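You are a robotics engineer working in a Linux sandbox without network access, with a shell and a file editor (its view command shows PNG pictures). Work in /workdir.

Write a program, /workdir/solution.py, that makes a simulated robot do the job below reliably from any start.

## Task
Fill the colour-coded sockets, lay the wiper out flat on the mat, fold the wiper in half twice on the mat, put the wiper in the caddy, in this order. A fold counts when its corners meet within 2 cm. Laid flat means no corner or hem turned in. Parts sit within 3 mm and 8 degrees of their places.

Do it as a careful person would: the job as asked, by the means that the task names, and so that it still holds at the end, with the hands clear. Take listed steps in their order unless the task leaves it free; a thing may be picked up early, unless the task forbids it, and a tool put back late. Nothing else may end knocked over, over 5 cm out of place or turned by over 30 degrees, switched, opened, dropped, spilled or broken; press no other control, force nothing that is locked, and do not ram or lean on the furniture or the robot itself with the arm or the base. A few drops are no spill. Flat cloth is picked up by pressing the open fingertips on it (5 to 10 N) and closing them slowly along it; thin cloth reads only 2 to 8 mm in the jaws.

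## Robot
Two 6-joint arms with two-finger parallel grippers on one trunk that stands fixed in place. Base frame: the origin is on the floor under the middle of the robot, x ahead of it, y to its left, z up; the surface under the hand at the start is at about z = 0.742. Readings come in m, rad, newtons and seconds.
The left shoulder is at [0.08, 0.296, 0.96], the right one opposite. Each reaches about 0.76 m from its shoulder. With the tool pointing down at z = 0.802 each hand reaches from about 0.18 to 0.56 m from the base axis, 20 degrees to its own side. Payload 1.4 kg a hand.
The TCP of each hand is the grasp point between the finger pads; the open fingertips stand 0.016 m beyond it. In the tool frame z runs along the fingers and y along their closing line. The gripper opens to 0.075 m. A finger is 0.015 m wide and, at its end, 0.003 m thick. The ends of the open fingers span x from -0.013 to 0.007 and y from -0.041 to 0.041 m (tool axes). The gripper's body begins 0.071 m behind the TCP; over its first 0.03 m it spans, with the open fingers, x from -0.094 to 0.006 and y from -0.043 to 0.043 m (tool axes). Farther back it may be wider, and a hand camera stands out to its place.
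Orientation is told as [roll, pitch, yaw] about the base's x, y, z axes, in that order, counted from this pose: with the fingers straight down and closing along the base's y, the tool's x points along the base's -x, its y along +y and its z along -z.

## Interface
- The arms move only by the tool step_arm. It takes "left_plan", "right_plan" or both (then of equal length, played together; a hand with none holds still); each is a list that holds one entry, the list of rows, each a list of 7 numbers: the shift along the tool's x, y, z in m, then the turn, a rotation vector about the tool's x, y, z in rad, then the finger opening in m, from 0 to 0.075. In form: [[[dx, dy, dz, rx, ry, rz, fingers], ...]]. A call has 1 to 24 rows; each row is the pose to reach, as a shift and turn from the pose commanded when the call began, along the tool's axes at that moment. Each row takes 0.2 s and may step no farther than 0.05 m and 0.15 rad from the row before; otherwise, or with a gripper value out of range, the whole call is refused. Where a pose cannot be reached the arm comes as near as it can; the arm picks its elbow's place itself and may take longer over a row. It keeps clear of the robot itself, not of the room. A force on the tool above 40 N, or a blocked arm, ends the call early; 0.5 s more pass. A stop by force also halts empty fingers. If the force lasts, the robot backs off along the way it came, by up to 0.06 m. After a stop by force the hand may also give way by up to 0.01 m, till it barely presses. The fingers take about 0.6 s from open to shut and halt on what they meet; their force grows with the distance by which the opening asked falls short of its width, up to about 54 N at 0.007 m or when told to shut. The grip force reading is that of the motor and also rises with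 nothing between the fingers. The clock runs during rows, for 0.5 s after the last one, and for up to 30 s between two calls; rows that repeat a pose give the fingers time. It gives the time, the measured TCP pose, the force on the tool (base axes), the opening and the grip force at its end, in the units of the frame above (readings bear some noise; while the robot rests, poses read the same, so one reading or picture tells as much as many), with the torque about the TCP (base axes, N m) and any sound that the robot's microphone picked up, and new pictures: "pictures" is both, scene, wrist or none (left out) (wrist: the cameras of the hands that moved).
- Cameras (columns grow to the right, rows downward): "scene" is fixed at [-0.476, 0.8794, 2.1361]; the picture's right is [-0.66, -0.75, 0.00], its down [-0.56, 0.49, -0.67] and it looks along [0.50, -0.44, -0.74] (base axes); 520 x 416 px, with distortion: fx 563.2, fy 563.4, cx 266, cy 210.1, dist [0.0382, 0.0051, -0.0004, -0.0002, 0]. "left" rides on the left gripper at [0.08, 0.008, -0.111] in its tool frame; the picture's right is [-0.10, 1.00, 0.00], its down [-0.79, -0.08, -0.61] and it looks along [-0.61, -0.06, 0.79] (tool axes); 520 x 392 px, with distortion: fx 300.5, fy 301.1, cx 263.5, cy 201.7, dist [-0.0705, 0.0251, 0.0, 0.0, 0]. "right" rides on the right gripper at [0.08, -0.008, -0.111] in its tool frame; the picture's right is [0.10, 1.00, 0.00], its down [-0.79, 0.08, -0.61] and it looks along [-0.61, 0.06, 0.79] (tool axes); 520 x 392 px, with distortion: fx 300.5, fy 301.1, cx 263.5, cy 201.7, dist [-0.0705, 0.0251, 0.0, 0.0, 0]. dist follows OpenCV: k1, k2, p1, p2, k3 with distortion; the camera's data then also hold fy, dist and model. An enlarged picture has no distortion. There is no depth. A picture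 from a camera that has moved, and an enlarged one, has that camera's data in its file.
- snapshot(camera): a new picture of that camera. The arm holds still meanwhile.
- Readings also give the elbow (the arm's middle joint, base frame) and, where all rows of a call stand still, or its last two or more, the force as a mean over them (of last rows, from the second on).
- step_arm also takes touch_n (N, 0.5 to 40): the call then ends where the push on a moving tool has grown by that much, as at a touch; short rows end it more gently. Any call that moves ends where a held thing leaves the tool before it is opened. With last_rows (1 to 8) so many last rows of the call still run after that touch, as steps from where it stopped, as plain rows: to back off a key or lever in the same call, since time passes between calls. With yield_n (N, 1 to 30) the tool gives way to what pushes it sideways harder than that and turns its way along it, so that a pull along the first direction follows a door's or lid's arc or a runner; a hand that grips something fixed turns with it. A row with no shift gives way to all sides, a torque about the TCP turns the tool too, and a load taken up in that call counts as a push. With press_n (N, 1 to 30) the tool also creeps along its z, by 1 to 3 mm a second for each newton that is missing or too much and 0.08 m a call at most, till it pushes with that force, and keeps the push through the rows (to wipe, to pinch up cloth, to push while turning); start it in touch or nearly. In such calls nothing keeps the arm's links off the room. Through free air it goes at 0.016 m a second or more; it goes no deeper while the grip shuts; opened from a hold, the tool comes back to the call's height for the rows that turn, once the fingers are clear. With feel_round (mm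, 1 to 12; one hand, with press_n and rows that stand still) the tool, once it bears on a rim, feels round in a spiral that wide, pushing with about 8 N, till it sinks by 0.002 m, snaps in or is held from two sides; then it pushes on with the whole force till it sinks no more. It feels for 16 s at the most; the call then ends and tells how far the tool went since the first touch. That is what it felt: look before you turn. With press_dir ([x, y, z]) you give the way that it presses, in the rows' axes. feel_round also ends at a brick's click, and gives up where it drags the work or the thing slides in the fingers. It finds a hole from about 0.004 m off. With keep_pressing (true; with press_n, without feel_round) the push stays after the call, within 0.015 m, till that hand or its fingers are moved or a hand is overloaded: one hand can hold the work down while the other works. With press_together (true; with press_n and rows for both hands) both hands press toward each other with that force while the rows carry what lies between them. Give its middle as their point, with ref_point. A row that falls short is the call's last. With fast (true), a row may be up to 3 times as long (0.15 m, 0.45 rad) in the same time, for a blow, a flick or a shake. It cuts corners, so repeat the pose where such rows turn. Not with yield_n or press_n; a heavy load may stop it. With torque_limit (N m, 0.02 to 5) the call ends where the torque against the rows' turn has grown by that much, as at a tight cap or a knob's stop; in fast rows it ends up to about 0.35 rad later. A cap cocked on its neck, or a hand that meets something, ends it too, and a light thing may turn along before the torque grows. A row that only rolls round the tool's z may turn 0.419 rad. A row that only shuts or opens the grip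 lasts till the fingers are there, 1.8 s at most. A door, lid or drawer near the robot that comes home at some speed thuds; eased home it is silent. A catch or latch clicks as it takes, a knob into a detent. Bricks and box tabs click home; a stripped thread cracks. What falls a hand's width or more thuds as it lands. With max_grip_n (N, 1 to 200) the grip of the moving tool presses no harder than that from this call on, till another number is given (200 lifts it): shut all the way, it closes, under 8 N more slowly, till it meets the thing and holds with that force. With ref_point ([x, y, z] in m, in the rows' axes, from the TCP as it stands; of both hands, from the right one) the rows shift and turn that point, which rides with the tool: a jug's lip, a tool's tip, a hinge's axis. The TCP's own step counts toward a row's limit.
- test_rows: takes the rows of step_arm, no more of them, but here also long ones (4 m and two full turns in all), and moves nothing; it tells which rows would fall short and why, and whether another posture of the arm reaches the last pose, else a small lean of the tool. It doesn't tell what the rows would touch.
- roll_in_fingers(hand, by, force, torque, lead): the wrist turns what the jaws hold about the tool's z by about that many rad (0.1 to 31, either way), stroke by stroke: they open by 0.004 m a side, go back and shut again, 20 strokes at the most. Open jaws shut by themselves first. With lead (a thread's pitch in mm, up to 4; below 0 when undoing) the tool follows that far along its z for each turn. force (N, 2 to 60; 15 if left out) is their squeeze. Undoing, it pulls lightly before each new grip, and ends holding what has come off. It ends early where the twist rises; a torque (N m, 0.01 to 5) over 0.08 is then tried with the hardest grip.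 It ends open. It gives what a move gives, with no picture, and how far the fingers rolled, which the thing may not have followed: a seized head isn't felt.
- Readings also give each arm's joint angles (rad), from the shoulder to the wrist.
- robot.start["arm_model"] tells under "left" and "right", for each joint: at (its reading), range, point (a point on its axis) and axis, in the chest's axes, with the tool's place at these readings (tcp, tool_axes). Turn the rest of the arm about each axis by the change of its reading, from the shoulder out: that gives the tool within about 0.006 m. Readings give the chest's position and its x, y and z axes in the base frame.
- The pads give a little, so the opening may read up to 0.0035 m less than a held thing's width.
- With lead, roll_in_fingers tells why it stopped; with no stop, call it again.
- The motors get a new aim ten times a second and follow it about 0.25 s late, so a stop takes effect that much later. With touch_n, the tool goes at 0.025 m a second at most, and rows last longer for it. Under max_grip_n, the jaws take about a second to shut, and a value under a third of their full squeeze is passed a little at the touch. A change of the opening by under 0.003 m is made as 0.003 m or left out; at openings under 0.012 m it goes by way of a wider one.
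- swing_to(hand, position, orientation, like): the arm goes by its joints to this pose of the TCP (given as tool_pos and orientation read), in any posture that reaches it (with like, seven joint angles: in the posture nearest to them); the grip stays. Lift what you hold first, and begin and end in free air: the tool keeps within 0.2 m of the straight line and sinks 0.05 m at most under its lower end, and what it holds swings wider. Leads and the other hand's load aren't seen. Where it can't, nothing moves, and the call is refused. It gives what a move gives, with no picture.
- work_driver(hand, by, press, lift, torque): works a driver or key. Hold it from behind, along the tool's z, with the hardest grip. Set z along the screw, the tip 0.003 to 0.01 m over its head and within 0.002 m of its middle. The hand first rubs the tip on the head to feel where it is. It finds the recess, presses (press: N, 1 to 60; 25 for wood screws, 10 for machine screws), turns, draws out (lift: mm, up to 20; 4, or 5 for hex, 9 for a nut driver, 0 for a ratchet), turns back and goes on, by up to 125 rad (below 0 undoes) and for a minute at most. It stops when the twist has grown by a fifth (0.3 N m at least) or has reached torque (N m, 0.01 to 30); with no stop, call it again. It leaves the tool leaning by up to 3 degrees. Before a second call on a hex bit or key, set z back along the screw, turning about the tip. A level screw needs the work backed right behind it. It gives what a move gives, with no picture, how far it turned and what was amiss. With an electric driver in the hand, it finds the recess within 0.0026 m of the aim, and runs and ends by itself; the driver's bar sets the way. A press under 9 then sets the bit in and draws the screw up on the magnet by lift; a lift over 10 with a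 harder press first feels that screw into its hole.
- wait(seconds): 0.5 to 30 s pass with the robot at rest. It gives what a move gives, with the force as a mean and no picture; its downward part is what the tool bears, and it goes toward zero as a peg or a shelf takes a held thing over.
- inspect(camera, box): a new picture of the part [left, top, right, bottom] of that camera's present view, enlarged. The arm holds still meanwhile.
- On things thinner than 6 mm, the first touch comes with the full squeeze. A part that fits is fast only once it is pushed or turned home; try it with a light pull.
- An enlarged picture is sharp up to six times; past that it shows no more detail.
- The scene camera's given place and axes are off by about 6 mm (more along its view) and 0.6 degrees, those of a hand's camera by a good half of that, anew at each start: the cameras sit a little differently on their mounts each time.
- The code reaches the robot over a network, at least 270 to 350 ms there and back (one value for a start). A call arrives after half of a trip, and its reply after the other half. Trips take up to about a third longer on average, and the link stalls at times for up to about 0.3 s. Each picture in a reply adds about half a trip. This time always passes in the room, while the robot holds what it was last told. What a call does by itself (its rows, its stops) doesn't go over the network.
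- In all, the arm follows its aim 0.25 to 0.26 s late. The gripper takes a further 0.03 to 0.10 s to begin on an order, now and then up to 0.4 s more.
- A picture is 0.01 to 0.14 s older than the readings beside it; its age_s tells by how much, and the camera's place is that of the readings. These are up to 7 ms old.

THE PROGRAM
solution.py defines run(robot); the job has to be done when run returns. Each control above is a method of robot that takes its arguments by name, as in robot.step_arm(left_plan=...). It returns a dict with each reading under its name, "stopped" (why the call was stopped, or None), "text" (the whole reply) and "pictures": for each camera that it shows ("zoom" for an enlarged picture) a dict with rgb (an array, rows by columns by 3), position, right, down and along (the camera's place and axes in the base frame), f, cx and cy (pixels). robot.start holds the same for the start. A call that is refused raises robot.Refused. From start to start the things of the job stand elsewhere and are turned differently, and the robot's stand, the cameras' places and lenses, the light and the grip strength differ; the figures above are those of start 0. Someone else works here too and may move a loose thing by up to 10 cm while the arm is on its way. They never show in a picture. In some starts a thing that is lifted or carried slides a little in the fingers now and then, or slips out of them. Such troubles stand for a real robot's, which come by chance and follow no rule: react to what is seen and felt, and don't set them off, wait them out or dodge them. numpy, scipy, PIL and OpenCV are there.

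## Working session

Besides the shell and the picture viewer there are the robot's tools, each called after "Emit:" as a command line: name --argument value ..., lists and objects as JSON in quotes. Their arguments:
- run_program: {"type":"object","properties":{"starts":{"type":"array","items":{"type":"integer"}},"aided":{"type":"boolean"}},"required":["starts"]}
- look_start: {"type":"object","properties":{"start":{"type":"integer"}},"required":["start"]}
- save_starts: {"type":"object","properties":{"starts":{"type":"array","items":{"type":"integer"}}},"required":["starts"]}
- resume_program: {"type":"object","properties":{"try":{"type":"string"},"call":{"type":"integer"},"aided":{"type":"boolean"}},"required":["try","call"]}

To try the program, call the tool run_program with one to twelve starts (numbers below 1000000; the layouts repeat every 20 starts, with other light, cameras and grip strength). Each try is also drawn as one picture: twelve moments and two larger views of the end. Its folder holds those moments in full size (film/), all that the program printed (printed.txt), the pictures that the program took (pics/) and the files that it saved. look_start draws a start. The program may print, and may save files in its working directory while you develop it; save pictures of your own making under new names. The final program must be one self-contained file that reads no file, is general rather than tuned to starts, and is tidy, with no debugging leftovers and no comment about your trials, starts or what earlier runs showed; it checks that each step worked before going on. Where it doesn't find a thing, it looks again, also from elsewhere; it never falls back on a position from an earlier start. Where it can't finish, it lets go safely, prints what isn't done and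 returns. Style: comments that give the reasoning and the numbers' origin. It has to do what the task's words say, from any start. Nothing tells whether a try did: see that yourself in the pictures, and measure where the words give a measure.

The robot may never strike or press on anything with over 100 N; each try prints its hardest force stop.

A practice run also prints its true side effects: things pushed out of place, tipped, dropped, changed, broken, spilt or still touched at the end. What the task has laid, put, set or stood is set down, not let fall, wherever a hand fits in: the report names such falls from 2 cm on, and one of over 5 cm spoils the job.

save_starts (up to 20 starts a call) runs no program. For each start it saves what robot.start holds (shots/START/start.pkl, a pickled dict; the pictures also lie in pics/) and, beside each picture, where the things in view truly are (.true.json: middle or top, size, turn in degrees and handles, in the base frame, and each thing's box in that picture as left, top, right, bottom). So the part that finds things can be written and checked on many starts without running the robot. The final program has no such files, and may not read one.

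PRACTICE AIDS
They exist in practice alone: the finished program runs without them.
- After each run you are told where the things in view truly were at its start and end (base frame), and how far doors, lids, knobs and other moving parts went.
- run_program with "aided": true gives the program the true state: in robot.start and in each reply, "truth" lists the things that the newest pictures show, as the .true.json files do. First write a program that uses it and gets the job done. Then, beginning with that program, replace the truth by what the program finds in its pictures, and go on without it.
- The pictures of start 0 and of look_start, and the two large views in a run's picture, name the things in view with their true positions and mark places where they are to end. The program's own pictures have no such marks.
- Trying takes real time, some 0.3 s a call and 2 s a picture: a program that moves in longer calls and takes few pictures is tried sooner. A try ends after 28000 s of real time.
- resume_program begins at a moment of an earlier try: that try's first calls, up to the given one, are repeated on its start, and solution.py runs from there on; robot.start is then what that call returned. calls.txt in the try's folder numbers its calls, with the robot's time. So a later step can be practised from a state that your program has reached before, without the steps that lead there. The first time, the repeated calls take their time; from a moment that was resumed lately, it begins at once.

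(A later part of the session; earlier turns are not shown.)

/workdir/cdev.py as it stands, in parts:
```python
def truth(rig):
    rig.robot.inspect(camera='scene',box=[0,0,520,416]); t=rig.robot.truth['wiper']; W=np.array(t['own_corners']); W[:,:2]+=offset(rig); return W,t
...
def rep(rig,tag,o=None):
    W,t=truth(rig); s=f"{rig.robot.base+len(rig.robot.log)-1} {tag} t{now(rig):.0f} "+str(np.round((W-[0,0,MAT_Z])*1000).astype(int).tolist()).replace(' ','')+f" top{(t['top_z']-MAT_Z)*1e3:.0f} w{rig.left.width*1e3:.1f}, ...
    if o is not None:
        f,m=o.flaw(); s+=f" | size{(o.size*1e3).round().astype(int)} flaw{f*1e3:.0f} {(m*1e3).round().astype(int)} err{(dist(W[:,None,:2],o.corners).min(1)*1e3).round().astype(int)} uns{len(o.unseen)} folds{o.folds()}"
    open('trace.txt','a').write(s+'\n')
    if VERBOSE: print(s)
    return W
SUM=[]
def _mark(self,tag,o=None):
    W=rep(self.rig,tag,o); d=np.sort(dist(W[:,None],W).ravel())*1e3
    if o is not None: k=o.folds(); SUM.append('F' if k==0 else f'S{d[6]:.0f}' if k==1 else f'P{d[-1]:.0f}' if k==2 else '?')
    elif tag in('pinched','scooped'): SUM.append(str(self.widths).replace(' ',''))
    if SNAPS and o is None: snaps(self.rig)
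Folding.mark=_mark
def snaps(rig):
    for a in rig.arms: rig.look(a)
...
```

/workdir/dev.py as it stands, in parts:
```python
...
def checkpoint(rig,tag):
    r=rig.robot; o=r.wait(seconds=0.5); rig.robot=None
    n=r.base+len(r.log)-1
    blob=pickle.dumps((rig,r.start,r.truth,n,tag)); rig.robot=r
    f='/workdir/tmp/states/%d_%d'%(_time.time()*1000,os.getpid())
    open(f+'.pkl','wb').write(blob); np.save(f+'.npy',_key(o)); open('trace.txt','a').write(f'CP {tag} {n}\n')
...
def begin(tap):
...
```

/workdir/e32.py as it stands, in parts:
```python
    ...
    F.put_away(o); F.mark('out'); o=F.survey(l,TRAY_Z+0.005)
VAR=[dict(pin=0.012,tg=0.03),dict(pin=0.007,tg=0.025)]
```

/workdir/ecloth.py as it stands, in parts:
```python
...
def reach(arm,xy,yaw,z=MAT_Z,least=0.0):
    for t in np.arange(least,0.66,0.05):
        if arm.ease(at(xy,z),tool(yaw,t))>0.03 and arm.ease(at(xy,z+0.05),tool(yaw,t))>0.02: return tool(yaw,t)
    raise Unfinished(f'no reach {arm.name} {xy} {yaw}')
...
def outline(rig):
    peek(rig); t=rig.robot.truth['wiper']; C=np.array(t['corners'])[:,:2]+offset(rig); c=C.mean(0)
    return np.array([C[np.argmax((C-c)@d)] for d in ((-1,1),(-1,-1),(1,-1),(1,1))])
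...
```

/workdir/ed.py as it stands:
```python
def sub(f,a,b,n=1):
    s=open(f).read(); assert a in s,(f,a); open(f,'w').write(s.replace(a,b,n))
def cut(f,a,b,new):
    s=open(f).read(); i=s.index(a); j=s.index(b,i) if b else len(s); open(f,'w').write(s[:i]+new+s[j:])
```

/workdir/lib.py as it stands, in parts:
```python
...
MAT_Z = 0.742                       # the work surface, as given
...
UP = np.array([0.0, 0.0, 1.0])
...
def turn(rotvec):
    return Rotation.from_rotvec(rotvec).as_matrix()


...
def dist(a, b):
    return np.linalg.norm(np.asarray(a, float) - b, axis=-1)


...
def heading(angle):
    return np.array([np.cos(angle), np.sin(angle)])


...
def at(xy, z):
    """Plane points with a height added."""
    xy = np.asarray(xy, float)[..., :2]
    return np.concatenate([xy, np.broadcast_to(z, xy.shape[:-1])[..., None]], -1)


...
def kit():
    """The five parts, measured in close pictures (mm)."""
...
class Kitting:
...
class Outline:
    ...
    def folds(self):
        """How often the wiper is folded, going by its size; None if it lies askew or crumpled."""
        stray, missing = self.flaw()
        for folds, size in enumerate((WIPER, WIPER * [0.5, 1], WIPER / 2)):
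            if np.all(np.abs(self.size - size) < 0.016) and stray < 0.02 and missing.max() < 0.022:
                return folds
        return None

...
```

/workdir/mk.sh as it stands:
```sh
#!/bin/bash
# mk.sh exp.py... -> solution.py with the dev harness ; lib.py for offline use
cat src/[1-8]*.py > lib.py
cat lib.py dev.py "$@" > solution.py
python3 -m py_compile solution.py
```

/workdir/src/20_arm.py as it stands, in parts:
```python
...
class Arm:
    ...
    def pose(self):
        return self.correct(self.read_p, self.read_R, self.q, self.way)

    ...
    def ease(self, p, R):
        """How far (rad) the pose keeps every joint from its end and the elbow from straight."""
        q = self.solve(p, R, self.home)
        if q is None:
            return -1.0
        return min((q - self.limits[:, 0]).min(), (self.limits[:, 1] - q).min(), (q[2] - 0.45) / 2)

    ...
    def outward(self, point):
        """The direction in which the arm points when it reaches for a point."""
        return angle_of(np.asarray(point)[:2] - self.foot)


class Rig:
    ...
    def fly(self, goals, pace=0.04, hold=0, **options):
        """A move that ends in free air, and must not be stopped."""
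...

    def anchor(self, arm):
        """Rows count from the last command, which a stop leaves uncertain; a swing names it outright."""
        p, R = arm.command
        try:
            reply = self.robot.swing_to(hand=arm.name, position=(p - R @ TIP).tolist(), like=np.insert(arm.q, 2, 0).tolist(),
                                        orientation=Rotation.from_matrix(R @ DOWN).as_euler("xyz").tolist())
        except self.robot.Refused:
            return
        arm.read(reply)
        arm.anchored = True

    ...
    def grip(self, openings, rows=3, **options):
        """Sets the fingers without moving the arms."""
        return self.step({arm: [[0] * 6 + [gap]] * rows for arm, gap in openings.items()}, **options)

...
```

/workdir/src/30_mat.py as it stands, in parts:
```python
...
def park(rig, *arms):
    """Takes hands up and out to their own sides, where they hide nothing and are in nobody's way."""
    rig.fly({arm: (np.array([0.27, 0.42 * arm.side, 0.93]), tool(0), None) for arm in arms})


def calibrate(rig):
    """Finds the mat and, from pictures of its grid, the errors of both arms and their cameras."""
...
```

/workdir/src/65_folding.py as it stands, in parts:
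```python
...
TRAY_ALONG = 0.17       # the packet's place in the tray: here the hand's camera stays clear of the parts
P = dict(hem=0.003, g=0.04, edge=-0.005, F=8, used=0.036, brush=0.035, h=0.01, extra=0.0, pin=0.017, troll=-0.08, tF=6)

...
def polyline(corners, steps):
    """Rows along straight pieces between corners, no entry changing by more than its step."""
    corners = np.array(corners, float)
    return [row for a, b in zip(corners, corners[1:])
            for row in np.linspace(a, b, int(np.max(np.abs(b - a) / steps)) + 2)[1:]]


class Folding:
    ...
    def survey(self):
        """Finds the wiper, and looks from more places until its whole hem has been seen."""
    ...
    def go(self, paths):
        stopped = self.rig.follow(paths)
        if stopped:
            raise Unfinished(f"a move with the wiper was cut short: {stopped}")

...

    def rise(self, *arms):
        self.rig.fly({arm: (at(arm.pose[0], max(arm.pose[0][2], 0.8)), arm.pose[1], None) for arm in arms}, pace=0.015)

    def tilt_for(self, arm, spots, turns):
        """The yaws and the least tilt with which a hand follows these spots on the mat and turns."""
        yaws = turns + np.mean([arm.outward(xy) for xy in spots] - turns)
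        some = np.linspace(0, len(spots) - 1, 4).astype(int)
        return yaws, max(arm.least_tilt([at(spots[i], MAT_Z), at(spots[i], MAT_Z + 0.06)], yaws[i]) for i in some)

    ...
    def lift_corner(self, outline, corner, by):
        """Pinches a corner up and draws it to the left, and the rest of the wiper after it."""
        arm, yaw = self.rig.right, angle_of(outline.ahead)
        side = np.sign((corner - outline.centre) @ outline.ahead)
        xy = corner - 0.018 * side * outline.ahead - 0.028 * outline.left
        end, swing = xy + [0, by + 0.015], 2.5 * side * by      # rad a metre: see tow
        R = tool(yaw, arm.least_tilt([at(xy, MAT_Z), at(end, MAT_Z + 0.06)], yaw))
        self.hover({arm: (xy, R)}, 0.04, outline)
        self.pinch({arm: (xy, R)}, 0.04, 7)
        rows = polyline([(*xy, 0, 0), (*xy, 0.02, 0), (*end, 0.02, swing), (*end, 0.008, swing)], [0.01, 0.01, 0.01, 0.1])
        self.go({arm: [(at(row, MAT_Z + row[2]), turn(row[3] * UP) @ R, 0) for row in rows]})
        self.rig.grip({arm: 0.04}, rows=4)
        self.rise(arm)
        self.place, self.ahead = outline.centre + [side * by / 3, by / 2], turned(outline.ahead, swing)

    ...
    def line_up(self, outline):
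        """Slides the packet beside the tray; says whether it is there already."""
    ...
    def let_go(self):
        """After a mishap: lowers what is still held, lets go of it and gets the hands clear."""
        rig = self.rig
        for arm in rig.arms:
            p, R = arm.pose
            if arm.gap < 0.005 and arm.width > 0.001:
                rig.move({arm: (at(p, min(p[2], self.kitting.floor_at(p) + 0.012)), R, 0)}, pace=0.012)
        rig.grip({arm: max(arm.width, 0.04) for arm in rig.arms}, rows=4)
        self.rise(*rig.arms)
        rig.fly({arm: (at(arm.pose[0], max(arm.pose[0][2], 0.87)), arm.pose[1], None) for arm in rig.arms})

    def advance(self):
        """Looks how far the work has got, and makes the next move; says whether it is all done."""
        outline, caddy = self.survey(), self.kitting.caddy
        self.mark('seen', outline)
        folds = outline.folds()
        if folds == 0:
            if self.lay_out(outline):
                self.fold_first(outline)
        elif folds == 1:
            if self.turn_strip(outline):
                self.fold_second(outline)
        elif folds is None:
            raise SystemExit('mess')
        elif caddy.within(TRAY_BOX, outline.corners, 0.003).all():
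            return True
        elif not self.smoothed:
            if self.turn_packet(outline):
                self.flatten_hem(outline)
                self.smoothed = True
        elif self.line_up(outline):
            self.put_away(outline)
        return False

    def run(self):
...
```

```bash
cd /workdir; cat src/50_parts.py
```

```text
# ---------------------------------------------------------------------------------------------
# The parts and the caddy, and how they are found
# ---------------------------------------------------------------------------------------------

class Part:
    """A round part.  Its pose is its foot's middle and the direction from there to its top."""

    def __init__(self, name, colour, rings, paint, crisp):
        self.name, self.colour = name, colour
        self.rings = np.array(rings) / 1000     # (height, radius) from the foot up
        self.paint = paint                      # between rings: 1 the code's colour, 0 another, 2 either
        self.crisp = crisp                      # the rings that show as sharp edges
        self.radius, self.height = self.rings[0, 1], self.rings[-1, 0]
        painted = [self.rings[i:i + 2, 0] for i, kind in enumerate(paint) if kind == 1]
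        self.middle = (np.min(painted) + np.max(painted)) / 2
        self.foot = self.axis = None
        self.seated = False
        self.mishaps = 0

    def circles(self, camera, foot, axis, angles):
        """Points on all rings, at angles counted from the side that faces the camera."""
        side = unit(np.cross(axis, camera.p - foot))
        spokes = np.cos(angles)[..., None] * np.cross(side, axis) + np.sin(angles)[..., None] * side
        return foot + self.rings[:, :1, None] * axis + self.rings[:, 1:, None] * spokes

    def wire(self, camera, foot, axis):
        """Its outline and the near halves of its rings, as fit_edges takes them."""
        away = np.linalg.norm(np.cross(axis, camera.p - foot))
        rim = np.arccos(np.minimum(self.rings[:, 1:] / away, 0.9))       # where the view grazes each ring
        arcs = [self.circles(camera, foot, axis, rim * np.linspace(-0.9, 0.9, 17) + d)[self.crisp] for d in (0, 0.01)]
        sides = self.circles(camera, foot, axis, rim * [-1, 1])
        edges = [[points.reshape(-1, 3) for points in arcs]]
        for i, length in enumerate(np.diff(self.rings[:, 0])):
            shares = np.linspace(0, 1, int(length / 0.002) + 2)[1:-1, None, None]
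            edges.append([(sides[i] + (shares + d) * (sides[i + 1] - sides[i])).reshape(-1, 3) for d in (0, 0.01)])
        return tuple(np.concatenate(points) for points in zip(*edges))

    def surface(self):
        """Points about 1 cm apart on the part where it now is."""
        heights = np.linspace(0, self.height, 9)
        radii = np.interp(heights, *self.rings.T)
        side = unit(np.cross(self.axis, [0.3, 0.5, 0.8]))
        spokes = turn(np.linspace(0, 2 * np.pi, 10, endpoint=False)[:, None] * self.axis) @ side
        spokes = np.r_[spokes, np.zeros((1, 3))]
        return (self.foot + heights[:, None, None] * self.axis + radii[:, None, None] * spokes).reshape(-1, 3)

    def sunk(self):
        """What shows of it when it stands in its socket."""
        other = copy.copy(self)
        other.rings = np.maximum(self.rings, [STRIP_Z - TRAY_Z, 0])
        return other

    def overlap(self, camera, foot, axis):
        """How well (0 to 1) a pose explains where a picture shows this part's colour.

        Also gives the share of the part that is in view, and the shift (pixels) that would help.
        """
        if not hasattr(camera, "colours"):
            camera.colours = colour_masks(camera.rgb)
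        rings = camera.pixel(self.circles(camera, foot, axis, np.linspace(0, 2 * np.pi, 12, endpoint=False)))
        margin = 0.3 * np.ptp(rings[0], axis=0).max()
        low = np.clip(rings.min((0, 1)) - margin, 0, camera.clear.shape[::-1]).astype(int)
        high = np.clip(rings.max((0, 1)) + margin, 0, camera.clear.shape[::-1]).astype(int)
        if not camera.inside(rings).any():
            return 0.0, 0.0, np.zeros(2)
        drawn = np.zeros((high - low)[::-1], np.uint8)
        for i in range(len(self.paint))[::1 if (camera.p - foot) @ axis > self.middle else -1]:    # far ones first
            hull = cv2.convexHull(np.round((rings[i:i + 2].reshape(-1, 2) - low) * 16).astype(np.int32))
            cv2.fillConvexPoly(drawn, hull, self.paint[i], shift=4)
        window = np.s_[low[1]:high[1], low[0]:high[0]]
        counts = camera.clear[window] & (drawn != 2)
        expected, seen = counts & (drawn == 1), counts & camera.colours[self.colour][window]
        pieces = ndimage.label(seen)[0]
        touching = np.unique(pieces[seen & (drawn > 0)])
        if len(touching):       # a patch that stands apart is another thing, such as the socket's label
            seen = np.isin(pieces, touching)
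        in_view = sample(camera.clear, rings).mean() ** 2
        if not expected.any() or not seen.any():
            return 0.0, in_view, np.zeros(2)
        # The best shift lays the most of the colour where it belongs.
        half = np.array(drawn.shape) // 3
        pattern = np.float32([0, 1, 0.4])[drawn]
        fits = cv2.matchTemplate(np.pad(seen, np.c_[half, half]).astype(np.float32), pattern, cv2.TM_CCORR)
        shift = (np.argwhere(fits > 0.98 * fits.max()).mean(0) - half)[::-1]
        return (expected & seen).sum() / (expected | seen).sum(), in_view, shift

    def pose_at(self, xy, floor, direction=None):
        """Standing at xy, or lying with its coloured middle there and its top toward a direction."""
        if direction is None:
            return at(xy, floor), UP
        axis = at(heading(direction), 0)
        return at(xy, floor + self.radius) - self.middle * axis, axis

    def centred(self, camera, foot, axis, limit):
        """Slides a pose level, by `limit` at most, onto the colour in a picture: (match, in view, foot)."""
        middle = start = foot + self.middle * axis
        for rounds in range(3):
            match, in_view, shift = self.overlap(camera, middle - self.middle * axis, axis)
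            if match < 0.05 or rounds == 2:
                return match, in_view, middle - self.middle * axis
            step = at(camera.on_plane(camera.pixel(middle) + shift, start[2]) - start[:2], 0)
            middle = start + step * min(1, limit / (np.linalg.norm(step) + 1e-9))

    def refined(self, camera, foot, axis, limit=0.006):
        """A nearly known pose on a level floor, fitted to one picture: (score, foot, axis)."""
        foot = self.centred(camera, foot, axis, limit)[2]
        middle = self.middle * axis

        def pose(x):
            turned = turn([0, 0, x[2]])
            return foot + [x[0], x[1], 0] + middle - turned @ middle, turned @ axis

        x, share = fit_edges(camera, lambda x: self.wire(camera, *pose(x)), [0, 0, 0], [0.003, 0.003, 0.2],
                             [0.004, 0.002, 0.001])
        return (self.overlap(camera, *pose(x))[0] + share) / 2, *pose(x)

    def locate(self, cameras, floor_at):
        """The pose, standing or lying, that agrees best with all the pictures; two Nones if none does.

        From one place a standing part can look like a lying one; from two it can't.
        """
        matches = []
        for camera in cameras:
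            self.overlap(camera, camera.p + camera.R[:, 2], UP)
            mask = opened(camera.colours[self.colour] & camera.clear, 1)
            _, _, stats, middles = cv2.connectedComponentsWithStats(mask.astype(np.uint8))
            for area, pixel in zip(stats[1:, cv2.CC_STAT_AREA], middles[1:]):
                distance = dist(at(camera.on_plane(pixel, TABLE_Z), TABLE_Z), camera.p)
                # The colour shows over 1.5 to 30 square cm, whichever way a part faces.
                if distance > 0.6 or not 1.5e-4 < area * (distance / camera.f) ** 2 < 30e-4:
                    continue
                for floor in {floor_at(camera.on_plane(pixel, TABLE_Z + z)) for z in (0.01, 0.025, 0.04)}:
                    for direction in (None, *np.arange(0, 2 * np.pi, np.pi / 8)):
                        xy = camera.on_plane(pixel, floor + (self.middle if direction is None else self.radius))
                        foot, axis = self.pose_at(xy, floor, direction)
                        match, in_view, foot = self.centred(camera, foot, axis, 0.02)
                        if match > 0.35 and in_view > 0.5 and floor_at(foot + self.middle * axis) == floor:
                            # Views agree to 5 mm.  A pose that few of them show starts with a doubt.
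                            votes = [self.centred(other, foot, axis, 0.005)[:2] for other in cameras] + [(0.3, 0.4)]
                            votes, weights = np.transpose(votes)
                            matches.append((votes @ weights / weights.sum() + 0.1 * axis[2], camera, foot, axis))
        # The colour alone doesn't tell top from foot; the edges of the whole shape do.
        fits = []
        for agreement, camera, foot, axis in sorted(matches, key=lambda match: -match[0])[:6]:
            score, foot, axis = self.refined(camera, foot, axis)
            fits.append((agreement + score, foot, axis))
        score, foot, axis = max(fits, key=lambda fit: fit[0], default=(0, None, None))
        return (foot, axis) if score > 0.95 else (None, None)       # true matches reach 1.2 to 1.8


def kit():
    """The five parts, measured in close pictures (mm)."""
    gauge = [(0, 9.9), (44, 9.9), (45, 5.5), (65, 5.5)], (1, 1, 0), [0, 1, 3]
    return [Part("wax stick", "blue", [(0, 11.4), (34.7, 11.4), (61, 11.4)], (0, 1), [0, 1, 2]),
            Part("red gauge", "red", *gauge), Part("green gauge", "green", *gauge),
            Part("tip brush", "brown", [(0, 11), (48.5, 11), (49.5, 8), (71, 9.7)], (1, 1, 2), [0, 1]),
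            Part("oil dropper", "yellow", [(0, 13.5), (24, 13.5), (44, 13.5), (52, 13.5), (63, 6.5), (84, 2.7)],
                 (1, 2, 1, 1, 0), [0, 4])]


STRIP_Z = TABLE_Z + 0.024       # the top of the socket strip and of the tray's rim
TRAY_Z = TABLE_Z + 0.004        # the floor of the tray and of the sockets
PITCH = 0.04
LABEL_HALF = np.array([0.005, 0.013])
LABEL_AHEAD = -0.024            # from its socket, along the caddy
CADDY_BOX = np.array([[-0.033, -0.108], [0.297, 0.108]])    # from the middle socket: along, across
TRAY_BOX = np.array([[0.031, -0.1], [0.289, 0.1]])


def find_labels(camera):
    """The colour labels in a picture, as (colour, place, direction of the long side)."""
    points = plane_grid(camera.on_plane(camera.pixel(camera.p + camera.R[:, 2]), STRIP_Z), 0.3, 0.001)
    pixels = camera.pixel(at(points, STRIP_Z)).astype(np.float32)
    a, b = tints(cv2.remap(camera.rgb, pixels, None, cv2.INTER_LINEAR))
    seen = cv2.remap(camera.clear.astype(np.uint8), pixels, None, cv2.INTER_NEAREST) > 0
    pieces = ndimage.label(opened((np.hypot(a, b) > 0.2) & seen, 1))[0]
    labels = []
    for number, window in enumerate(ndimage.find_objects(pieces), 1):
        piece = pieces[window] == number
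        if 170 < piece.sum() < 400:         # 26 by 10 mm, give or take the blur
            spots = points[window][piece]
            spread, axes = np.linalg.eigh(np.cov(spots.T))
            if np.all(np.abs(np.sqrt(3 * spread) - LABEL_HALF) < 0.0017) and piece.sum() > 1e7 * np.sqrt(spread.prod()):
                u, v = np.median(a[window][piece]), np.median(b[window][piece])
                colour = "blue" if v < -0.15 else "green" if u < 0 else "red" if u > v else \
                    "yellow" if v > 0.58 else "brown"
                labels.append((colour, spots.mean(0), axes[:, 1]))
    return labels


class Caddy:
    """The caddy's pose, given by its middle socket and the direction from there into the tray."""

    def __init__(self):
        self.origin, self.yaw = None, 0.0
        self.slots = None       # for each colour, how many pitches its socket lies to the left of the middle

    def place(self, local, pose=None):
        x, y, yaw = (*self.origin, self.yaw) if pose is None else pose
        local = np.asarray(local, float)
        return [x, y] + local[..., :1] * heading(yaw) + local[..., 1:] * across(heading(yaw))

    def local(self, xy):
        return (np.asarray(xy)[..., :2] - self.origin) @ np.c_[heading(self.yaw), across(heading(self.yaw))]

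    def socket(self, part):
        return self.place([0, self.slots[part.colour] * PITCH])

    def within(self, box, xy, margin=0.0):
        local = self.local(xy)
        return ((local > box[0] - margin) & (local < box[1] + margin)).all(-1)

    def read_code(self, cameras):
        """Finds the row of five labels, and which colour is where; says whether it could."""
        labels = [label for camera in cameras for label in find_labels(camera)]
        for _, middle, along in labels:
            along = along * np.sign(along[1])       # the caddy's front faces the robot
            row = {}
            for colour, place, _ in labels:
                slot = round((place - middle) @ along / PITCH)
                if abs(slot) <= 2 and dist(place, middle + slot * PITCH * along) < 0.008:
                    row[colour] = slot
            if sorted(row.values()) == [-2, -1, 0, 1, 2]:
                self.slots = row
                return any([self.sight(camera) for camera in cameras])
        return False

    def sight(self, camera):
        """Takes the pose from a picture that shows two labels or more; says whether it did."""
        labels = find_labels(camera)
        poses = []
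        for colour, place, along in labels:
            for other, there, _ in labels:
                gap = (self.slots[other] - self.slots[colour]) * PITCH
                if gap > 0 and abs(dist(place, there) - gap) < 0.004 and abs(unit(there - place) @ along) > 0.97:
                    yaw = angle_of(there - place) - np.pi / 2
                    poses.append((gap, *self.place([-LABEL_AHEAD, -self.slots[colour] * PITCH], (*place, yaw)), yaw))
        if not poses:
            return False
        *origin, self.yaw = max(poses)[1:]
        self.origin = np.array(origin)
        return True

    def wire(self, pose):
        """The outlines of the labels, as fit_edges takes them."""
        corners = LABEL_HALF * [[-1, -1], [-1, 1], [1, 1], [1, -1], [-1, -1]]
        ring = np.concatenate([np.linspace(a, b, count)[1:-1]
                               for a, b, count in zip(corners, corners[1:], (12, 7, 12, 7))])
        onward = ring + 0.001 * (np.abs(ring) < LABEL_HALF - 1e-6)
        middles = np.array([[[LABEL_AHEAD, slot * PITCH]] for slot in self.slots.values()])
        return tuple(at(self.place((middles + points).reshape(-1, 2), pose), STRIP_Z) for points in (ring, onward))
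```

```bash
cd /workdir; cat > e1.py <<'E'
from ed import *
f='src/65_folding.py'
cut(f,"        rows = polyline([(*xy, 0, 0), (*xy, 0.02, 0)","        self.place, self.ahead = outline.centre + [side",'''        # The corner's tip hangs 3 cm from the fingers.  It is kept off the mat, and then laid down going backward.
        rows = polyline([(*xy, 0, 0), (*xy, 0.036, 0), (*end, 0.036, swing), (*(end - [0, 0.008]), 0.022, swing),
                         (*(end - [0, 0.025]), 0.008, swing)], [0.01, 0.01, 0.01, 0.1])
        self.go({arm: [(at(row, MAT_Z + row[2]), turn(row[3] * UP) @ R, 0) for row in rows]})
        self.rig.grip({arm: 0.04}, rows=4)
        self.rise(arm)
''')
sub(f,"xy + [0, by + 0.015], 2.5","xy + [0, by + 0.025], 2.5")
cut(f,"    def rise(self, *arms):","    def tilt_for",'''    def rise(self, *arms):
        self.rig.withdraw(arms, 0.8, pace=0.015)

''')
cut(f,"        self.rise(*rig.arms)\n        rig.fly({arm: (at(arm.pose[0], max(arm.pose[0][2], 0.87))","    def advance",'''        self.rise(*rig.arms)
        rig.withdraw(rig.arms, 0.87)

''')
sub(f,"""        elif self.line_up(outline):
""","""        elif not self.caddy_seen:
            self.kitting.run()      # makes sure of the parts again, and finds where the caddy now stands
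            self.caddy_seen = True
        elif self.line_up(outline):
""")
sub('src/20_arm.py',"    def anchor(self, arm):",'''    def withdraw(self, arms, height, pace=0.04):
        """Raises hands to a height; straight up, unless that is out of reach."""
        goals = {}
        for arm in arms:
            p, R = arm.pose
            for back in np.arange(0, 0.15, 0.015):
                goals[arm] = at(p[:2] - back * heading(arm.outward(p)), max(p[2], height)), R, None
                if arm.ease(*goals[arm][:2]) > 0:
                    break
        self.fly(goals, pace)

    def anchor(self, arm):''')
sub('src/30_mat.py','''    rig.fly({arm: (np.array([0.27, 0.42''','''    if min(arm.pose[0][2] for arm in arms) < 0.85:      # the parts reach up to 0.83
        rig.withdraw(arms, 0.86)
    rig.fly({arm: (np.array([0.27, 0.42''')
sub(f,"used=0.036","used=0.038"); sub(f,"pin=0.017","pin=0.012")
cut('cdev.py',"def _mark(","Folding.mark=",'''LAST=[np.zeros((3,3))]
def _mark(self,tag,o=None):
    W=rep(self.rig,tag,o); d=np.sort(dist(W[:,None],W).ravel())*1e3; top=(self.rig.robot.truth['wiper']['top_z']-MAT_Z)*1e3
    if o is not None:
        k=o.folds(); s=f'F{top:.0f}' if k==0 else f'S{d[6]:.0f}' if k==1 else f'P{d[-1]:.0f}' if k==2 else '?'
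        if k==2:
            D=np.c_[(W[[2,3,0],:2]-W[1,:2])@np.c_[-o.left,o.ahead],W[[2,3,0],2]-W[1,2]]*1e3
            if np.abs(D-LAST[0]).max()>2.5: LAST[0]=D; s+='('+'|'.join(','.join(f'{v:.0f}' for v in r) for r in D)+')'
        SUM.append(s)
    elif tag in('pinched','scooped'): SUM.append(str(self.widths).replace(' ',''))
    if SNAPS and o is None: snaps(self.rig)
''')
E
python3 e1.py; cat > c2.py <<'E'
VERBOSE=0
def startno(): return int(os.getcwd().split('start')[-1])
_adv=Folding.advance
def _advance(self):
    checkpoint(self.rig,'wiper'); return _adv(self)
Folding.advance=_advance
def experiment(tap):
    rig=begin(tap); r,l=rig.right,rig.left; tag=rig.tag
    try:
        if tag=='start': calibrate(rig); checkpoint(rig,'cal'); tag='cal'
        if tag=='cal':
            K=rig.kit=Kitting(rig); K.run(); park(rig,l); rig.fold=Folding(rig,K)
        P.update(VAR[startno()//20%len(VAR)]); rig.fold.run(); rig.kit.survey(); SUM.append(str([p.name for p in rig.kit.parts if not p.seated])); park(rig,l,r)
    except SystemExit as e: print(e)
    finally: print(*SUM)
VAR=[dict()]
E
./mk.sh cdev.py c2.py
```

```text
(no output)
```

Emit:
run_program --starts '[2,3,6,7,11,12,14,16,18,19]' --aided true

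```text
start 2: the program ran to its end; ended at 630 s after 480 calls; force stops 0; side effects: none; picture: runs/095_start2/film.png
truly, at the start (base frame, m): oil dropper middle [0.315, 0.266, 0.782], turned 121.0 degrees; tip brush middle [0.323, 0.36, 0.776], turned 10.0 degrees; green gauge middle [0.486, 0.575, 0.773], turned -155.0 degrees; red gauge middle [0.439, 0.475, 0.773], turned -120.0 degrees; wax stick middle [0.318, 0.498, 0.771], turned -19.0 degrees; wiper middle [0.516, -0.319, 0.742], its own corners [[0.347, -0.192, 0.744], [0.351, -0.458, 0.742], [0.689, -0.453, 0.741], [0.68, -0.175, 0.743]], 100% lying open; mat top [0.52, -0.02, 0.742], turned -90.0 degrees; caddy top [0.588, 0.325, 0.744], turned -90.0 degrees; caddy middle [0.56, 0.325, 0.752], turned -90.0 degrees
truly, at the end (base frame, m): oil dropper middle [0.427, 0.405, 0.786], turned 151.0 degrees; tip brush middle [0.428, 0.365, 0.78], turned 29.0 degrees; green gauge middle [0.427, 0.325, 0.776], turned -90.0 degrees; red gauge middle [0.428, 0.284, 0.776], turned -91.0 degrees; wiper middle [0.516, -0.319, 0.742], its own corners [[0.347, -0.192, 0.744], [0.351, -0.458, 0.742], [0.689, -0.453, 0.741], [0.68, -0.175, 0.743]], 100% lying open; mat top [0.52, -0.02, 0.742], turned -90.0 degrees; caddy top [0.588, 0.325, 0.744], turned -90.0 degrees; caddy middle [0.56, 0.325, 0.752], turned -90.0 degrees
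truly, parts that move: spares box lid flap turns from 90 (shut) to 0 (open) degrees: 0 at the start, 0 to 0 on the way, 0 at the end; spares box lid turns from 90 (shut) to 0 (open) degrees: 0 at the start, 0 to 0 on the way, 0 at the end; spares box left lid wing turns from 90 (shut) to 0 (open) degrees: 0 at the start, 0 to 0 on the way, 0 at the end
trying again: the wiper is out of reach
trying again: the wiper is out of reach
trying again: the wiper is out of reach
trying again: the wiper is out of reach
trying again: the wiper is out of reach
trying again: the wiper is out of reach
trying again: the wiper is out of reach
trying again: the wiper is out of reach
trying again: the wiper is out of reach
trying again: the wiper is out of reach
trying again: the wiper is out of reach
trying again: the wiper is out of reach
trying again: the wiper is out of reach
trying again: the wiper is out of reach
trying again: the wiper is out of reach
trying again: the wiper is out of reach
trying again: the wiper is out of reach
trying again: the wiper is out of reach
trying again: the wiper is out of reach
trying again: the wiper is out of reach
trying again: the wiper is out of reach
trying again: the wiper is out of reach
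trying again: the wiper is out of reach
trying again: the wiper is out of reach
trying again: the wiper is out of reach
trying again: the wiper is out of reach
trying again: the wiper is out of reach
trying again: the wiper is out of reach
trying again: the wiper is out of reach
trying again: the wiper is out of reach
F8 F8 F8 F8 F8 F8 F8 F8 F8 F8 F8 F8 F8 F8 F8 F8 F8 F8 F8 F8 F8 F8 F8 F8 F8 F8 F8 F8 F8 F8
Traceback (most recent call last):
  File "solution.py", line 2031, in run
    try: experiment(tap)
         ~~~~~~~~~~^^^^^
  File "solution.py", line 2073, in experiment
    P.update(VAR[startno()//20%len(VAR)]); rig.fold.run(); rig.kit.survey(); SUM.append(str([p.name for p in rig.kit.parts if not p.seated])); park(rig,l,r)
                                           ~~~~~~~~~~~~^^
  File "solution.py", line 1963, in run
    raise Unfinished("the wiper is not folded and put away")
<run_path>.Unfinished: the wiper is not folded and put away

start 3: the program ran to its end; ended at 567 s after 349 calls; force stops 0; side effects: none; picture: runs/095_start3/film.png
truly, at the start (base frame, m): oil dropper middle [0.399, 0.446, 0.782], turned 173.0 degrees; tip brush middle [0.348, 0.194, 0.776], turned 4.0 degrees; green gauge middle [0.309, 0.132, 0.773], turned 69.0 degrees; red gauge middle [0.306, 0.184, 0.773], turned 43.0 degrees; wax stick middle [0.375, 0.376, 0.771], turned 80.0 degrees; wiper middle [0.464, -0.507, 0.741], its own corners [[0.256, -0.465, 0.739], [0.374, -0.699, 0.745], [0.678, -0.553, 0.741], [0.549, -0.306, 0.743]], 99% lying open; mat top [0.52, -0.12, 0.742], turned -90.0 degrees; caddy top [0.588, 0.225, 0.744], turned -90.0 degrees; caddy middle [0.56, 0.225, 0.752], turned -90.0 degrees
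truly, at the end (base frame, m): oil dropper middle [0.429, 0.304, 0.786], turned -152.0 degrees; tip brush middle [0.429, 0.264, 0.78], turned 30.0 degrees; green gauge middle [0.428, 0.224, 0.776], turned 48.0 degrees; red gauge middle [0.428, 0.184, 0.776], turned 83.0 degrees; wax stick middle [0.427, 0.144, 0.774], turned 86.0 degrees; wiper middle [0.589, 0.221, 0.748], its own corners [[0.657, 0.151, 0.756], [0.651, 0.14, 0.745], [0.654, 0.14, 0.746], [0.655, 0.142, 0.757]], 26% lying open; mat top [0.52, -0.12, 0.742], turned -90.0 degrees; caddy top [0.588, 0.225, 0.744], turned -90.0 degrees; caddy middle [0.56, 0.225, 0.752], turned -90.0 degrees
truly, parts that move: spares box lid flap turns from 90 (shut) to 0 (open) degrees: 0 at the start, 0 to 0 on the way, 0 at the end
F8 F2 F2 F4 S8 S7 [3.7,3.7] P27(3,2,2|-6,1,17|-18,-5,19) P25(2,2,2|-6,1,17|-14,-6,19) P13(3,2,2|3,2,12|-1,-4,10) P13 P12 [4.4] P17(-1,3,1|-3,4,12|-12,4,11) []

start 6: the program ran to its end; ended at 574 s after 363 calls; force stops 0; side effects: none; picture: runs/095_start6/film.png
truly, at the start (base frame, m): oil dropper middle [0.244, 0.164, 0.782], turned 41.0 degrees; tip brush middle [0.238, 0.301, 0.776], turned 38.0 degrees; green gauge middle [0.215, 0.439, 0.773], turned 8.0 degrees; red gauge middle [0.207, 0.246, 0.773], turned 94.0 degrees; wax stick middle [0.314, 0.366, 0.771], turned -113.0 degrees; wiper middle [0.442, -0.488, 0.741], its own corners [[0.296, -0.335, 0.742], [0.258, -0.599, 0.742], [0.592, -0.647, 0.741], [0.627, -0.371, 0.741]], 99% lying open; mat top [0.42, -0.12, 0.742], turned -90.0 degrees; caddy top [0.488, 0.225, 0.744], turned -90.0 degrees; caddy middle [0.46, 0.225, 0.752], turned -90.0 degrees
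truly, at the end (base frame, m): oil dropper middle [0.327, 0.305, 0.786], turned 69.0 degrees; tip brush middle [0.328, 0.264, 0.78], turned 58.0 degrees; green gauge middle [0.328, 0.224, 0.776], turned 37.0 degrees; red gauge middle [0.328, 0.184, 0.776], turned 89.0 degrees; wax stick middle [0.327, 0.144, 0.774], turned -119.0 degrees; wiper middle [0.504, 0.228, 0.748], its own corners [[0.587, 0.176, 0.755], [0.59, 0.173, 0.745], [0.593, 0.172, 0.747], [0.591, 0.171, 0.757]], 25% lying open; mat top [0.42, -0.12, 0.742], turned -90.0 degrees; caddy top [0.488, 0.225, 0.744], turned -90.0 degrees; caddy middle [0.46, 0.225, 0.752], turned -90.0 degrees
truly, parts that move: spares box lid flap turns from 90 (shut) to 0 (open) degrees: 0 at the start, 0 to 0 on the way, 0 at the end
F7 F25 F11 F12 S7 S6 S6 [3.8,3.8] P19(-0,4,2|5,0,18|1,-6,17) P18 P18(1,3,2|14,-0,12|8,-6,8) P18 P18 [2.6] P12(1,3,2|2,1,12|-3,-3,10) []

start 7: the program ran to its end; ended at 259 s after 192 calls; force stops 0; side effects: none; picture: runs/095_start7/film.png
truly, at the start (base frame, m): oil dropper middle [0.282, 0.323, 0.782], turned -111.0 degrees; tip brush middle [0.286, 0.163, 0.776], turned -98.0 degrees; green gauge middle [0.31, 0.366, 0.773], turned 90.0 degrees; red gauge middle [0.308, 0.251, 0.773], turned -119.0 degrees; wax stick middle [0.287, 0.109, 0.771], turned -105.0 degrees; wiper middle [0.437, -0.412, 0.742], its own corners [[0.281, -0.269, 0.744], [0.26, -0.535, 0.742], [0.597, -0.562, 0.741], [0.614, -0.284, 0.743]], 99% lying open; mat top [0.47, -0.12, 0.742], turned -90.0 degrees; caddy top [0.538, 0.225, 0.744], turned -90.0 degrees; caddy middle [0.51, 0.225, 0.752], turned -90.0 degrees
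truly, at the end (base frame, m): oil dropper middle [0.377, 0.305, 0.786], turned -82.0 degrees; tip brush middle [0.378, 0.264, 0.78], turned -79.0 degrees; green gauge middle [0.378, 0.224, 0.776], turned 103.0 degrees; red gauge middle [0.378, 0.184, 0.776], turned -88.0 degrees; wax stick middle [0.378, 0.146, 0.774], turned -54.0 degrees; wiper middle [0.37, -0.228, 0.74], its own corners [[0.344, -0.011, 0.743], [0.222, -0.213, 0.665], [0.396, -0.445, 0.741], [0.587, -0.245, 0.743]], 96% lying open; mat top [0.47, -0.12, 0.742], turned -90.0 degrees; caddy top [0.538, 0.225, 0.744], turned -90.0 degrees; caddy middle [0.51, 0.225, 0.752], turned -90.0 degrees
trying again: the wiper is out of reach
trying again: the wiper is out of reach
mess
F8 F8 F8 ?

start 11: the program ran to its end; ended at 291 s after 190 calls; force stops 0; side effects: none; picture: runs/095_start11/film.png
truly, at the start (base frame, m): oil dropper middle [0.296, 0.458, 0.782], turned 135.0 degrees; tip brush middle [0.296, 0.29, 0.776], turned 40.0 degrees; green gauge middle [0.285, 0.353, 0.773], turned -71.0 degrees; red gauge middle [0.377, 0.485, 0.773], turned -61.0 degrees; wax stick middle [0.456, 0.438, 0.771], turned -56.0 degrees; wiper middle [0.389, -0.453, 0.741], its own corners [[0.229, -0.315, 0.742], [0.217, -0.582, 0.74], [0.554, -0.597, 0.741], [0.561, -0.319, 0.741]], 99% lying open; mat top [0.47, -0.07, 0.742], turned -90.0 degrees; caddy top [0.538, 0.275, 0.744], turned -90.0 degrees; caddy middle [0.51, 0.275, 0.752], turned -90.0 degrees
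truly, at the end (base frame, m): oil dropper middle [0.378, 0.354, 0.786], turned 162.0 degrees; tip brush middle [0.378, 0.314, 0.78], turned 60.0 degrees; green gauge middle [0.378, 0.274, 0.776], turned -85.0 degrees; red gauge middle [0.378, 0.234, 0.776], turned -31.0 degrees; wax stick middle [0.378, 0.194, 0.774], turned -60.0 degrees; wiper middle [0.443, -0.37, 0.742], its own corners [[0.343, -0.205, 0.745], [0.233, -0.418, 0.742], [0.538, -0.568, 0.741], [0.652, -0.314, 0.741]], 96% lying open; mat top [0.47, -0.07, 0.742], turned -90.0 degrees; caddy top [0.538, 0.275, 0.744], turned -90.0 degrees; caddy middle [0.51, 0.275, 0.752], turned -90.0 degrees
truly, parts that move: spares box lid flap turns from 90 (shut) to 0 (open) degrees: 0 at the start, 0 to 0 on the way, 0 at the end
mess
F7 F3 ?

start 12: the program ran to its end; ended at 269 s after 177 calls; force stops 0; side effects: none; picture: runs/095_start12/film.png
truly, at the start (base frame, m): oil dropper middle [0.37, 0.428, 0.782], turned -7.0 degrees; tip brush middle [0.31, 0.383, 0.776], turned -170.0 degrees; green gauge middle [0.318, 0.448, 0.773], turned -103.0 degrees; red gauge middle [0.246, 0.38, 0.773], turned 104.0 degrees; wax stick middle [0.295, 0.314, 0.771], turned -47.0 degrees; wiper middle [0.513, -0.455, 0.741], its own corners [[0.334, -0.343, 0.742], [0.362, -0.609, 0.742], [0.698, -0.572, 0.741], [0.663, -0.296, 0.741]], 99% lying open; mat top [0.47, -0.07, 0.742], turned -90.0 degrees; caddy top [0.538, 0.275, 0.744], turned -90.0 degrees; caddy middle [0.51, 0.275, 0.752], turned -90.0 degrees
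truly, at the end (base frame, m): oil dropper middle [0.378, 0.354, 0.786], turned 21.0 degrees; tip brush middle [0.378, 0.315, 0.78], turned -159.0 degrees; green gauge middle [0.378, 0.274, 0.776], turned -45.0 degrees; red gauge middle [0.378, 0.234, 0.776], turned 153.0 degrees; wax stick middle [0.378, 0.194, 0.774], turned -41.0 degrees; wiper middle [0.554, -0.367, 0.742], its own corners [[0.349, -0.305, 0.742], [0.458, -0.561, 0.742], [0.765, -0.419, 0.741], [0.665, -0.213, 0.743]], 96% lying open; mat top [0.47, -0.07, 0.742], turned -90.0 degrees; caddy top [0.538, 0.275, 0.744], turned -90.0 degrees; caddy middle [0.51, 0.275, 0.752], turned -90.0 degrees
truly, parts that move: spares box lid flap turns from 90 (shut) to 0 (open) degrees: 0 at the start, 0 to 0 on the way, 0 at the end
mess
F8 ?

start 14: the program ran to its end; ended at 592 s after 387 calls; force stops 0; side effects: none; picture: runs/095_start14/film.png
truly, at the start (base frame, m): oil dropper middle [0.457, 0.541, 0.782], turned -83.0 degrees; tip brush middle [0.304, 0.335, 0.776], turned 121.0 degrees; green gauge middle [0.265, 0.554, 0.773], turned 172.0 degrees; red gauge middle [0.275, 0.235, 0.773], turned -110.0 degrees; wax stick middle [0.292, 0.285, 0.771], turned 85.0 degrees; wiper middle [0.488, -0.35, 0.742], its own corners [[0.297, -0.258, 0.742], [0.355, -0.518, 0.742], [0.685, -0.446, 0.741], [0.62, -0.176, 0.743]], 99% lying open; mat top [0.47, -0.02, 0.742], turned -90.0 degrees; caddy top [0.538, 0.325, 0.744], turned -90.0 degrees; caddy middle [0.51, 0.325, 0.752], turned -90.0 degrees
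truly, at the end (base frame, m): oil dropper middle [0.377, 0.405, 0.786], turned -54.0 degrees; tip brush middle [0.377, 0.365, 0.78], turned 141.0 degrees; green gauge middle [0.378, 0.324, 0.776], turned 157.0 degrees; red gauge middle [0.378, 0.284, 0.776], turned -73.0 degrees; wax stick middle [0.378, 0.244, 0.774], turned -154.0 degrees; wiper middle [0.559, 0.317, 0.751], its own corners [[0.644, 0.27, 0.752], [0.637, 0.265, 0.745], [0.64, 0.264, 0.747], [0.638, 0.244, 0.755]], 25% lying open; mat top [0.47, -0.02, 0.742], turned -90.0 degrees; caddy top [0.538, 0.325, 0.744], turned -90.0 degrees; caddy middle [0.51, 0.325, 0.752], turned -90.0 degrees
truly, parts that move: spares box lid flap turns from 90 (shut) to 0 (open) degrees: 0 at the start, 0 to 0 on the way, 0 at the end
F8 F2 F2 F3 S7 S7 S6 [3.7,6.6] P19(1,3,2|9,2,17|7,-2,15) P19 P20(1,4,2|19,2,7|15,0,7) P20 P20 [2.2] P27(1,3,2|21,1,10|-5,7,7) []

start 16: the program ran to its end; ended at 597 s after 390 calls; force stops 0; side effects: none; picture: runs/095_start16/film.png
truly, at the start (base frame, m): oil dropper middle [0.355, 0.349, 0.782], turned -24.0 degrees; tip brush middle [0.338, 0.209, 0.776], turned -52.0 degrees; green gauge middle [0.349, 0.287, 0.773], turned 39.0 degrees; red gauge middle [0.325, 0.49, 0.773], turned -51.0 degrees; wax stick middle [0.395, 0.424, 0.771], turned 179.0 degrees; wiper middle [0.516, -0.388, 0.742], its own corners [[0.324, -0.298, 0.742], [0.384, -0.558, 0.742], [0.713, -0.482, 0.741], [0.646, -0.212, 0.743]], 99% lying open; mat top [0.52, -0.07, 0.742], turned -90.0 degrees; caddy top [0.588, 0.275, 0.744], turned -90.0 degrees; caddy middle [0.56, 0.275, 0.752], turned -90.0 degrees
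truly, at the end (base frame, m): oil dropper middle [0.427, 0.355, 0.786], turned -7.0 degrees; tip brush middle [0.428, 0.314, 0.78], turned -31.0 degrees; green gauge middle [0.428, 0.274, 0.776], turned 16.0 degrees; red gauge middle [0.428, 0.235, 0.776], turned -23.0 degrees; wax stick middle [0.428, 0.194, 0.774], turned 173.0 degrees; wiper middle [0.598, 0.272, 0.748], its own corners [[0.678, 0.211, 0.756], [0.679, 0.21, 0.745], [0.682, 0.21, 0.747], [0.68, 0.208, 0.756]], 25% lying open; mat top [0.52, -0.07, 0.742], turned -90.0 degrees; caddy top [0.588, 0.275, 0.744], turned -90.0 degrees; caddy middle [0.56, 0.275, 0.752], turned -90.0 degrees
truly, parts that move: spares box lid flap turns from 90 (shut) to 0 (open) degrees: 0 at the start, 0 to 0 on the way, 0 at the end
F8 F3 F2 F3 S8 S8 S7 [3.8,3.8] P21(1,3,2|5,-1,17|-0,-10,19) P21 P16(1,2,2|12,-0,10|9,-5,10) P16 P16 [3.0] P11(0,3,2|2,1,11|-1,-1,11) []

start 18: the program ran to its end; ended at 637 s after 383 calls; force stops 0; side effects: none; picture: runs/095_start18/film.png
truly, at the start (base frame, m): oil dropper middle [0.517, 0.487, 0.782], turned 81.0 degrees; tip brush middle [0.409, 0.236, 0.776], turned 48.0 degrees; green gauge middle [0.445, 0.529, 0.773], turned 105.0 degrees; red gauge middle [0.455, 0.569, 0.773], turned 98.0 degrees; wax stick middle [0.373, 0.411, 0.771], turned -160.0 degrees; wiper middle [0.511, -0.372, 0.741], its own corners [[0.396, -0.195, 0.744], [0.309, -0.448, 0.739], [0.629, -0.556, 0.741], [0.714, -0.291, 0.741]], 99% lying open; mat top [0.57, -0.02, 0.742], turned -90.0 degrees; caddy top [0.638, 0.325, 0.744], turned -90.0 degrees
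truly, at the end (base frame, m): oil dropper middle [0.426, 0.476, 0.786], turned -156.0 degrees; tip brush middle [0.443, 0.441, 0.78], turned 93.0 degrees; green gauge middle [0.46, 0.403, 0.776], turned 141.0 degrees; red gauge middle [0.477, 0.367, 0.776], turned 84.0 degrees; wax stick middle [0.494, 0.331, 0.774], turned -140.0 degrees; wiper middle [0.66, 0.303, 0.745], its own corners [[0.756, 0.271, 0.753], [0.742, 0.243, 0.741], [0.744, 0.241, 0.743], [0.744, 0.242, 0.756]], 26% lying open; mat top [0.57, -0.02, 0.742], turned -90.0 degrees; caddy top [0.605, 0.472, 0.744], turned -65.0 degrees; caddy middle [0.58, 0.46, 0.752], turned -65.0 degrees
truly, parts that move: spares box lid flap turns from 90 (shut) to 0 (open) degrees: 0 at the start, 0 to 0 on the way, 0 at the end; spares box right lid wing turns from 90 (shut) to 0 (open) degrees: 0 at the start, 0 to 0 on the way, 0 at the end
F8 F3 F3 F4 S7 S6 S7 S7 [7.1,3.7] P25(1,1,2|-9,-1,21|-15,-6,19) P24 P15(2,2,2|4,2,14|-3,0,13) P15 P15 [3.4] P34(2,2,2|1,2,15|-25,19,12) []

start 19: the program ran to its end; ended at 291 s after 190 calls; force stops 0; side effects: none; picture: runs/095_start19/film.png
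truly, at the start (base frame, m): oil dropper middle [0.256, 0.283, 0.782], turned -114.0 degrees; tip brush middle [0.244, 0.187, 0.776], turned -59.0 degrees; green gauge middle [0.305, 0.443, 0.773], turned 87.0 degrees; red gauge middle [0.252, 0.375, 0.773], turned 92.0 degrees; wax stick middle [0.228, 0.452, 0.771], turned 92.0 degrees; wiper middle [0.401, -0.454, 0.741], its own corners [[0.279, -0.281, 0.742], [0.203, -0.537, 0.742], [0.527, -0.633, 0.741], [0.601, -0.365, 0.741]], 99% lying open; mat top [0.42, -0.07, 0.742], turned -90.0 degrees; caddy top [0.488, 0.275, 0.744], turned -90.0 degrees; caddy middle [0.46, 0.275, 0.752], turned -90.0 degrees
truly, at the end (base frame, m): oil dropper middle [0.327, 0.355, 0.786], turned -84.0 degrees; tip brush middle [0.328, 0.315, 0.78], turned -29.0 degrees; green gauge middle [0.328, 0.274, 0.776], turned 73.0 degrees; red gauge middle [0.328, 0.234, 0.776], turned 122.0 degrees; wax stick middle [0.328, 0.194, 0.774], turned 89.0 degrees; wiper middle [0.424, -0.381, 0.742], its own corners [[0.342, -0.211, 0.744], [0.211, -0.41, 0.742], [0.502, -0.586, 0.741], [0.637, -0.343, 0.741]], 96% lying open; caddy top [0.488, 0.275, 0.744], turned -90.0 degrees; caddy middle [0.46, 0.275, 0.752], turned -90.0 degrees
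truly, parts that move: spares box lid flap turns from 90 (shut) to 0 (open) degrees: 0 at the start, 0 to 0 on the way, 0 at the end
mess
F8 F4 ?
```

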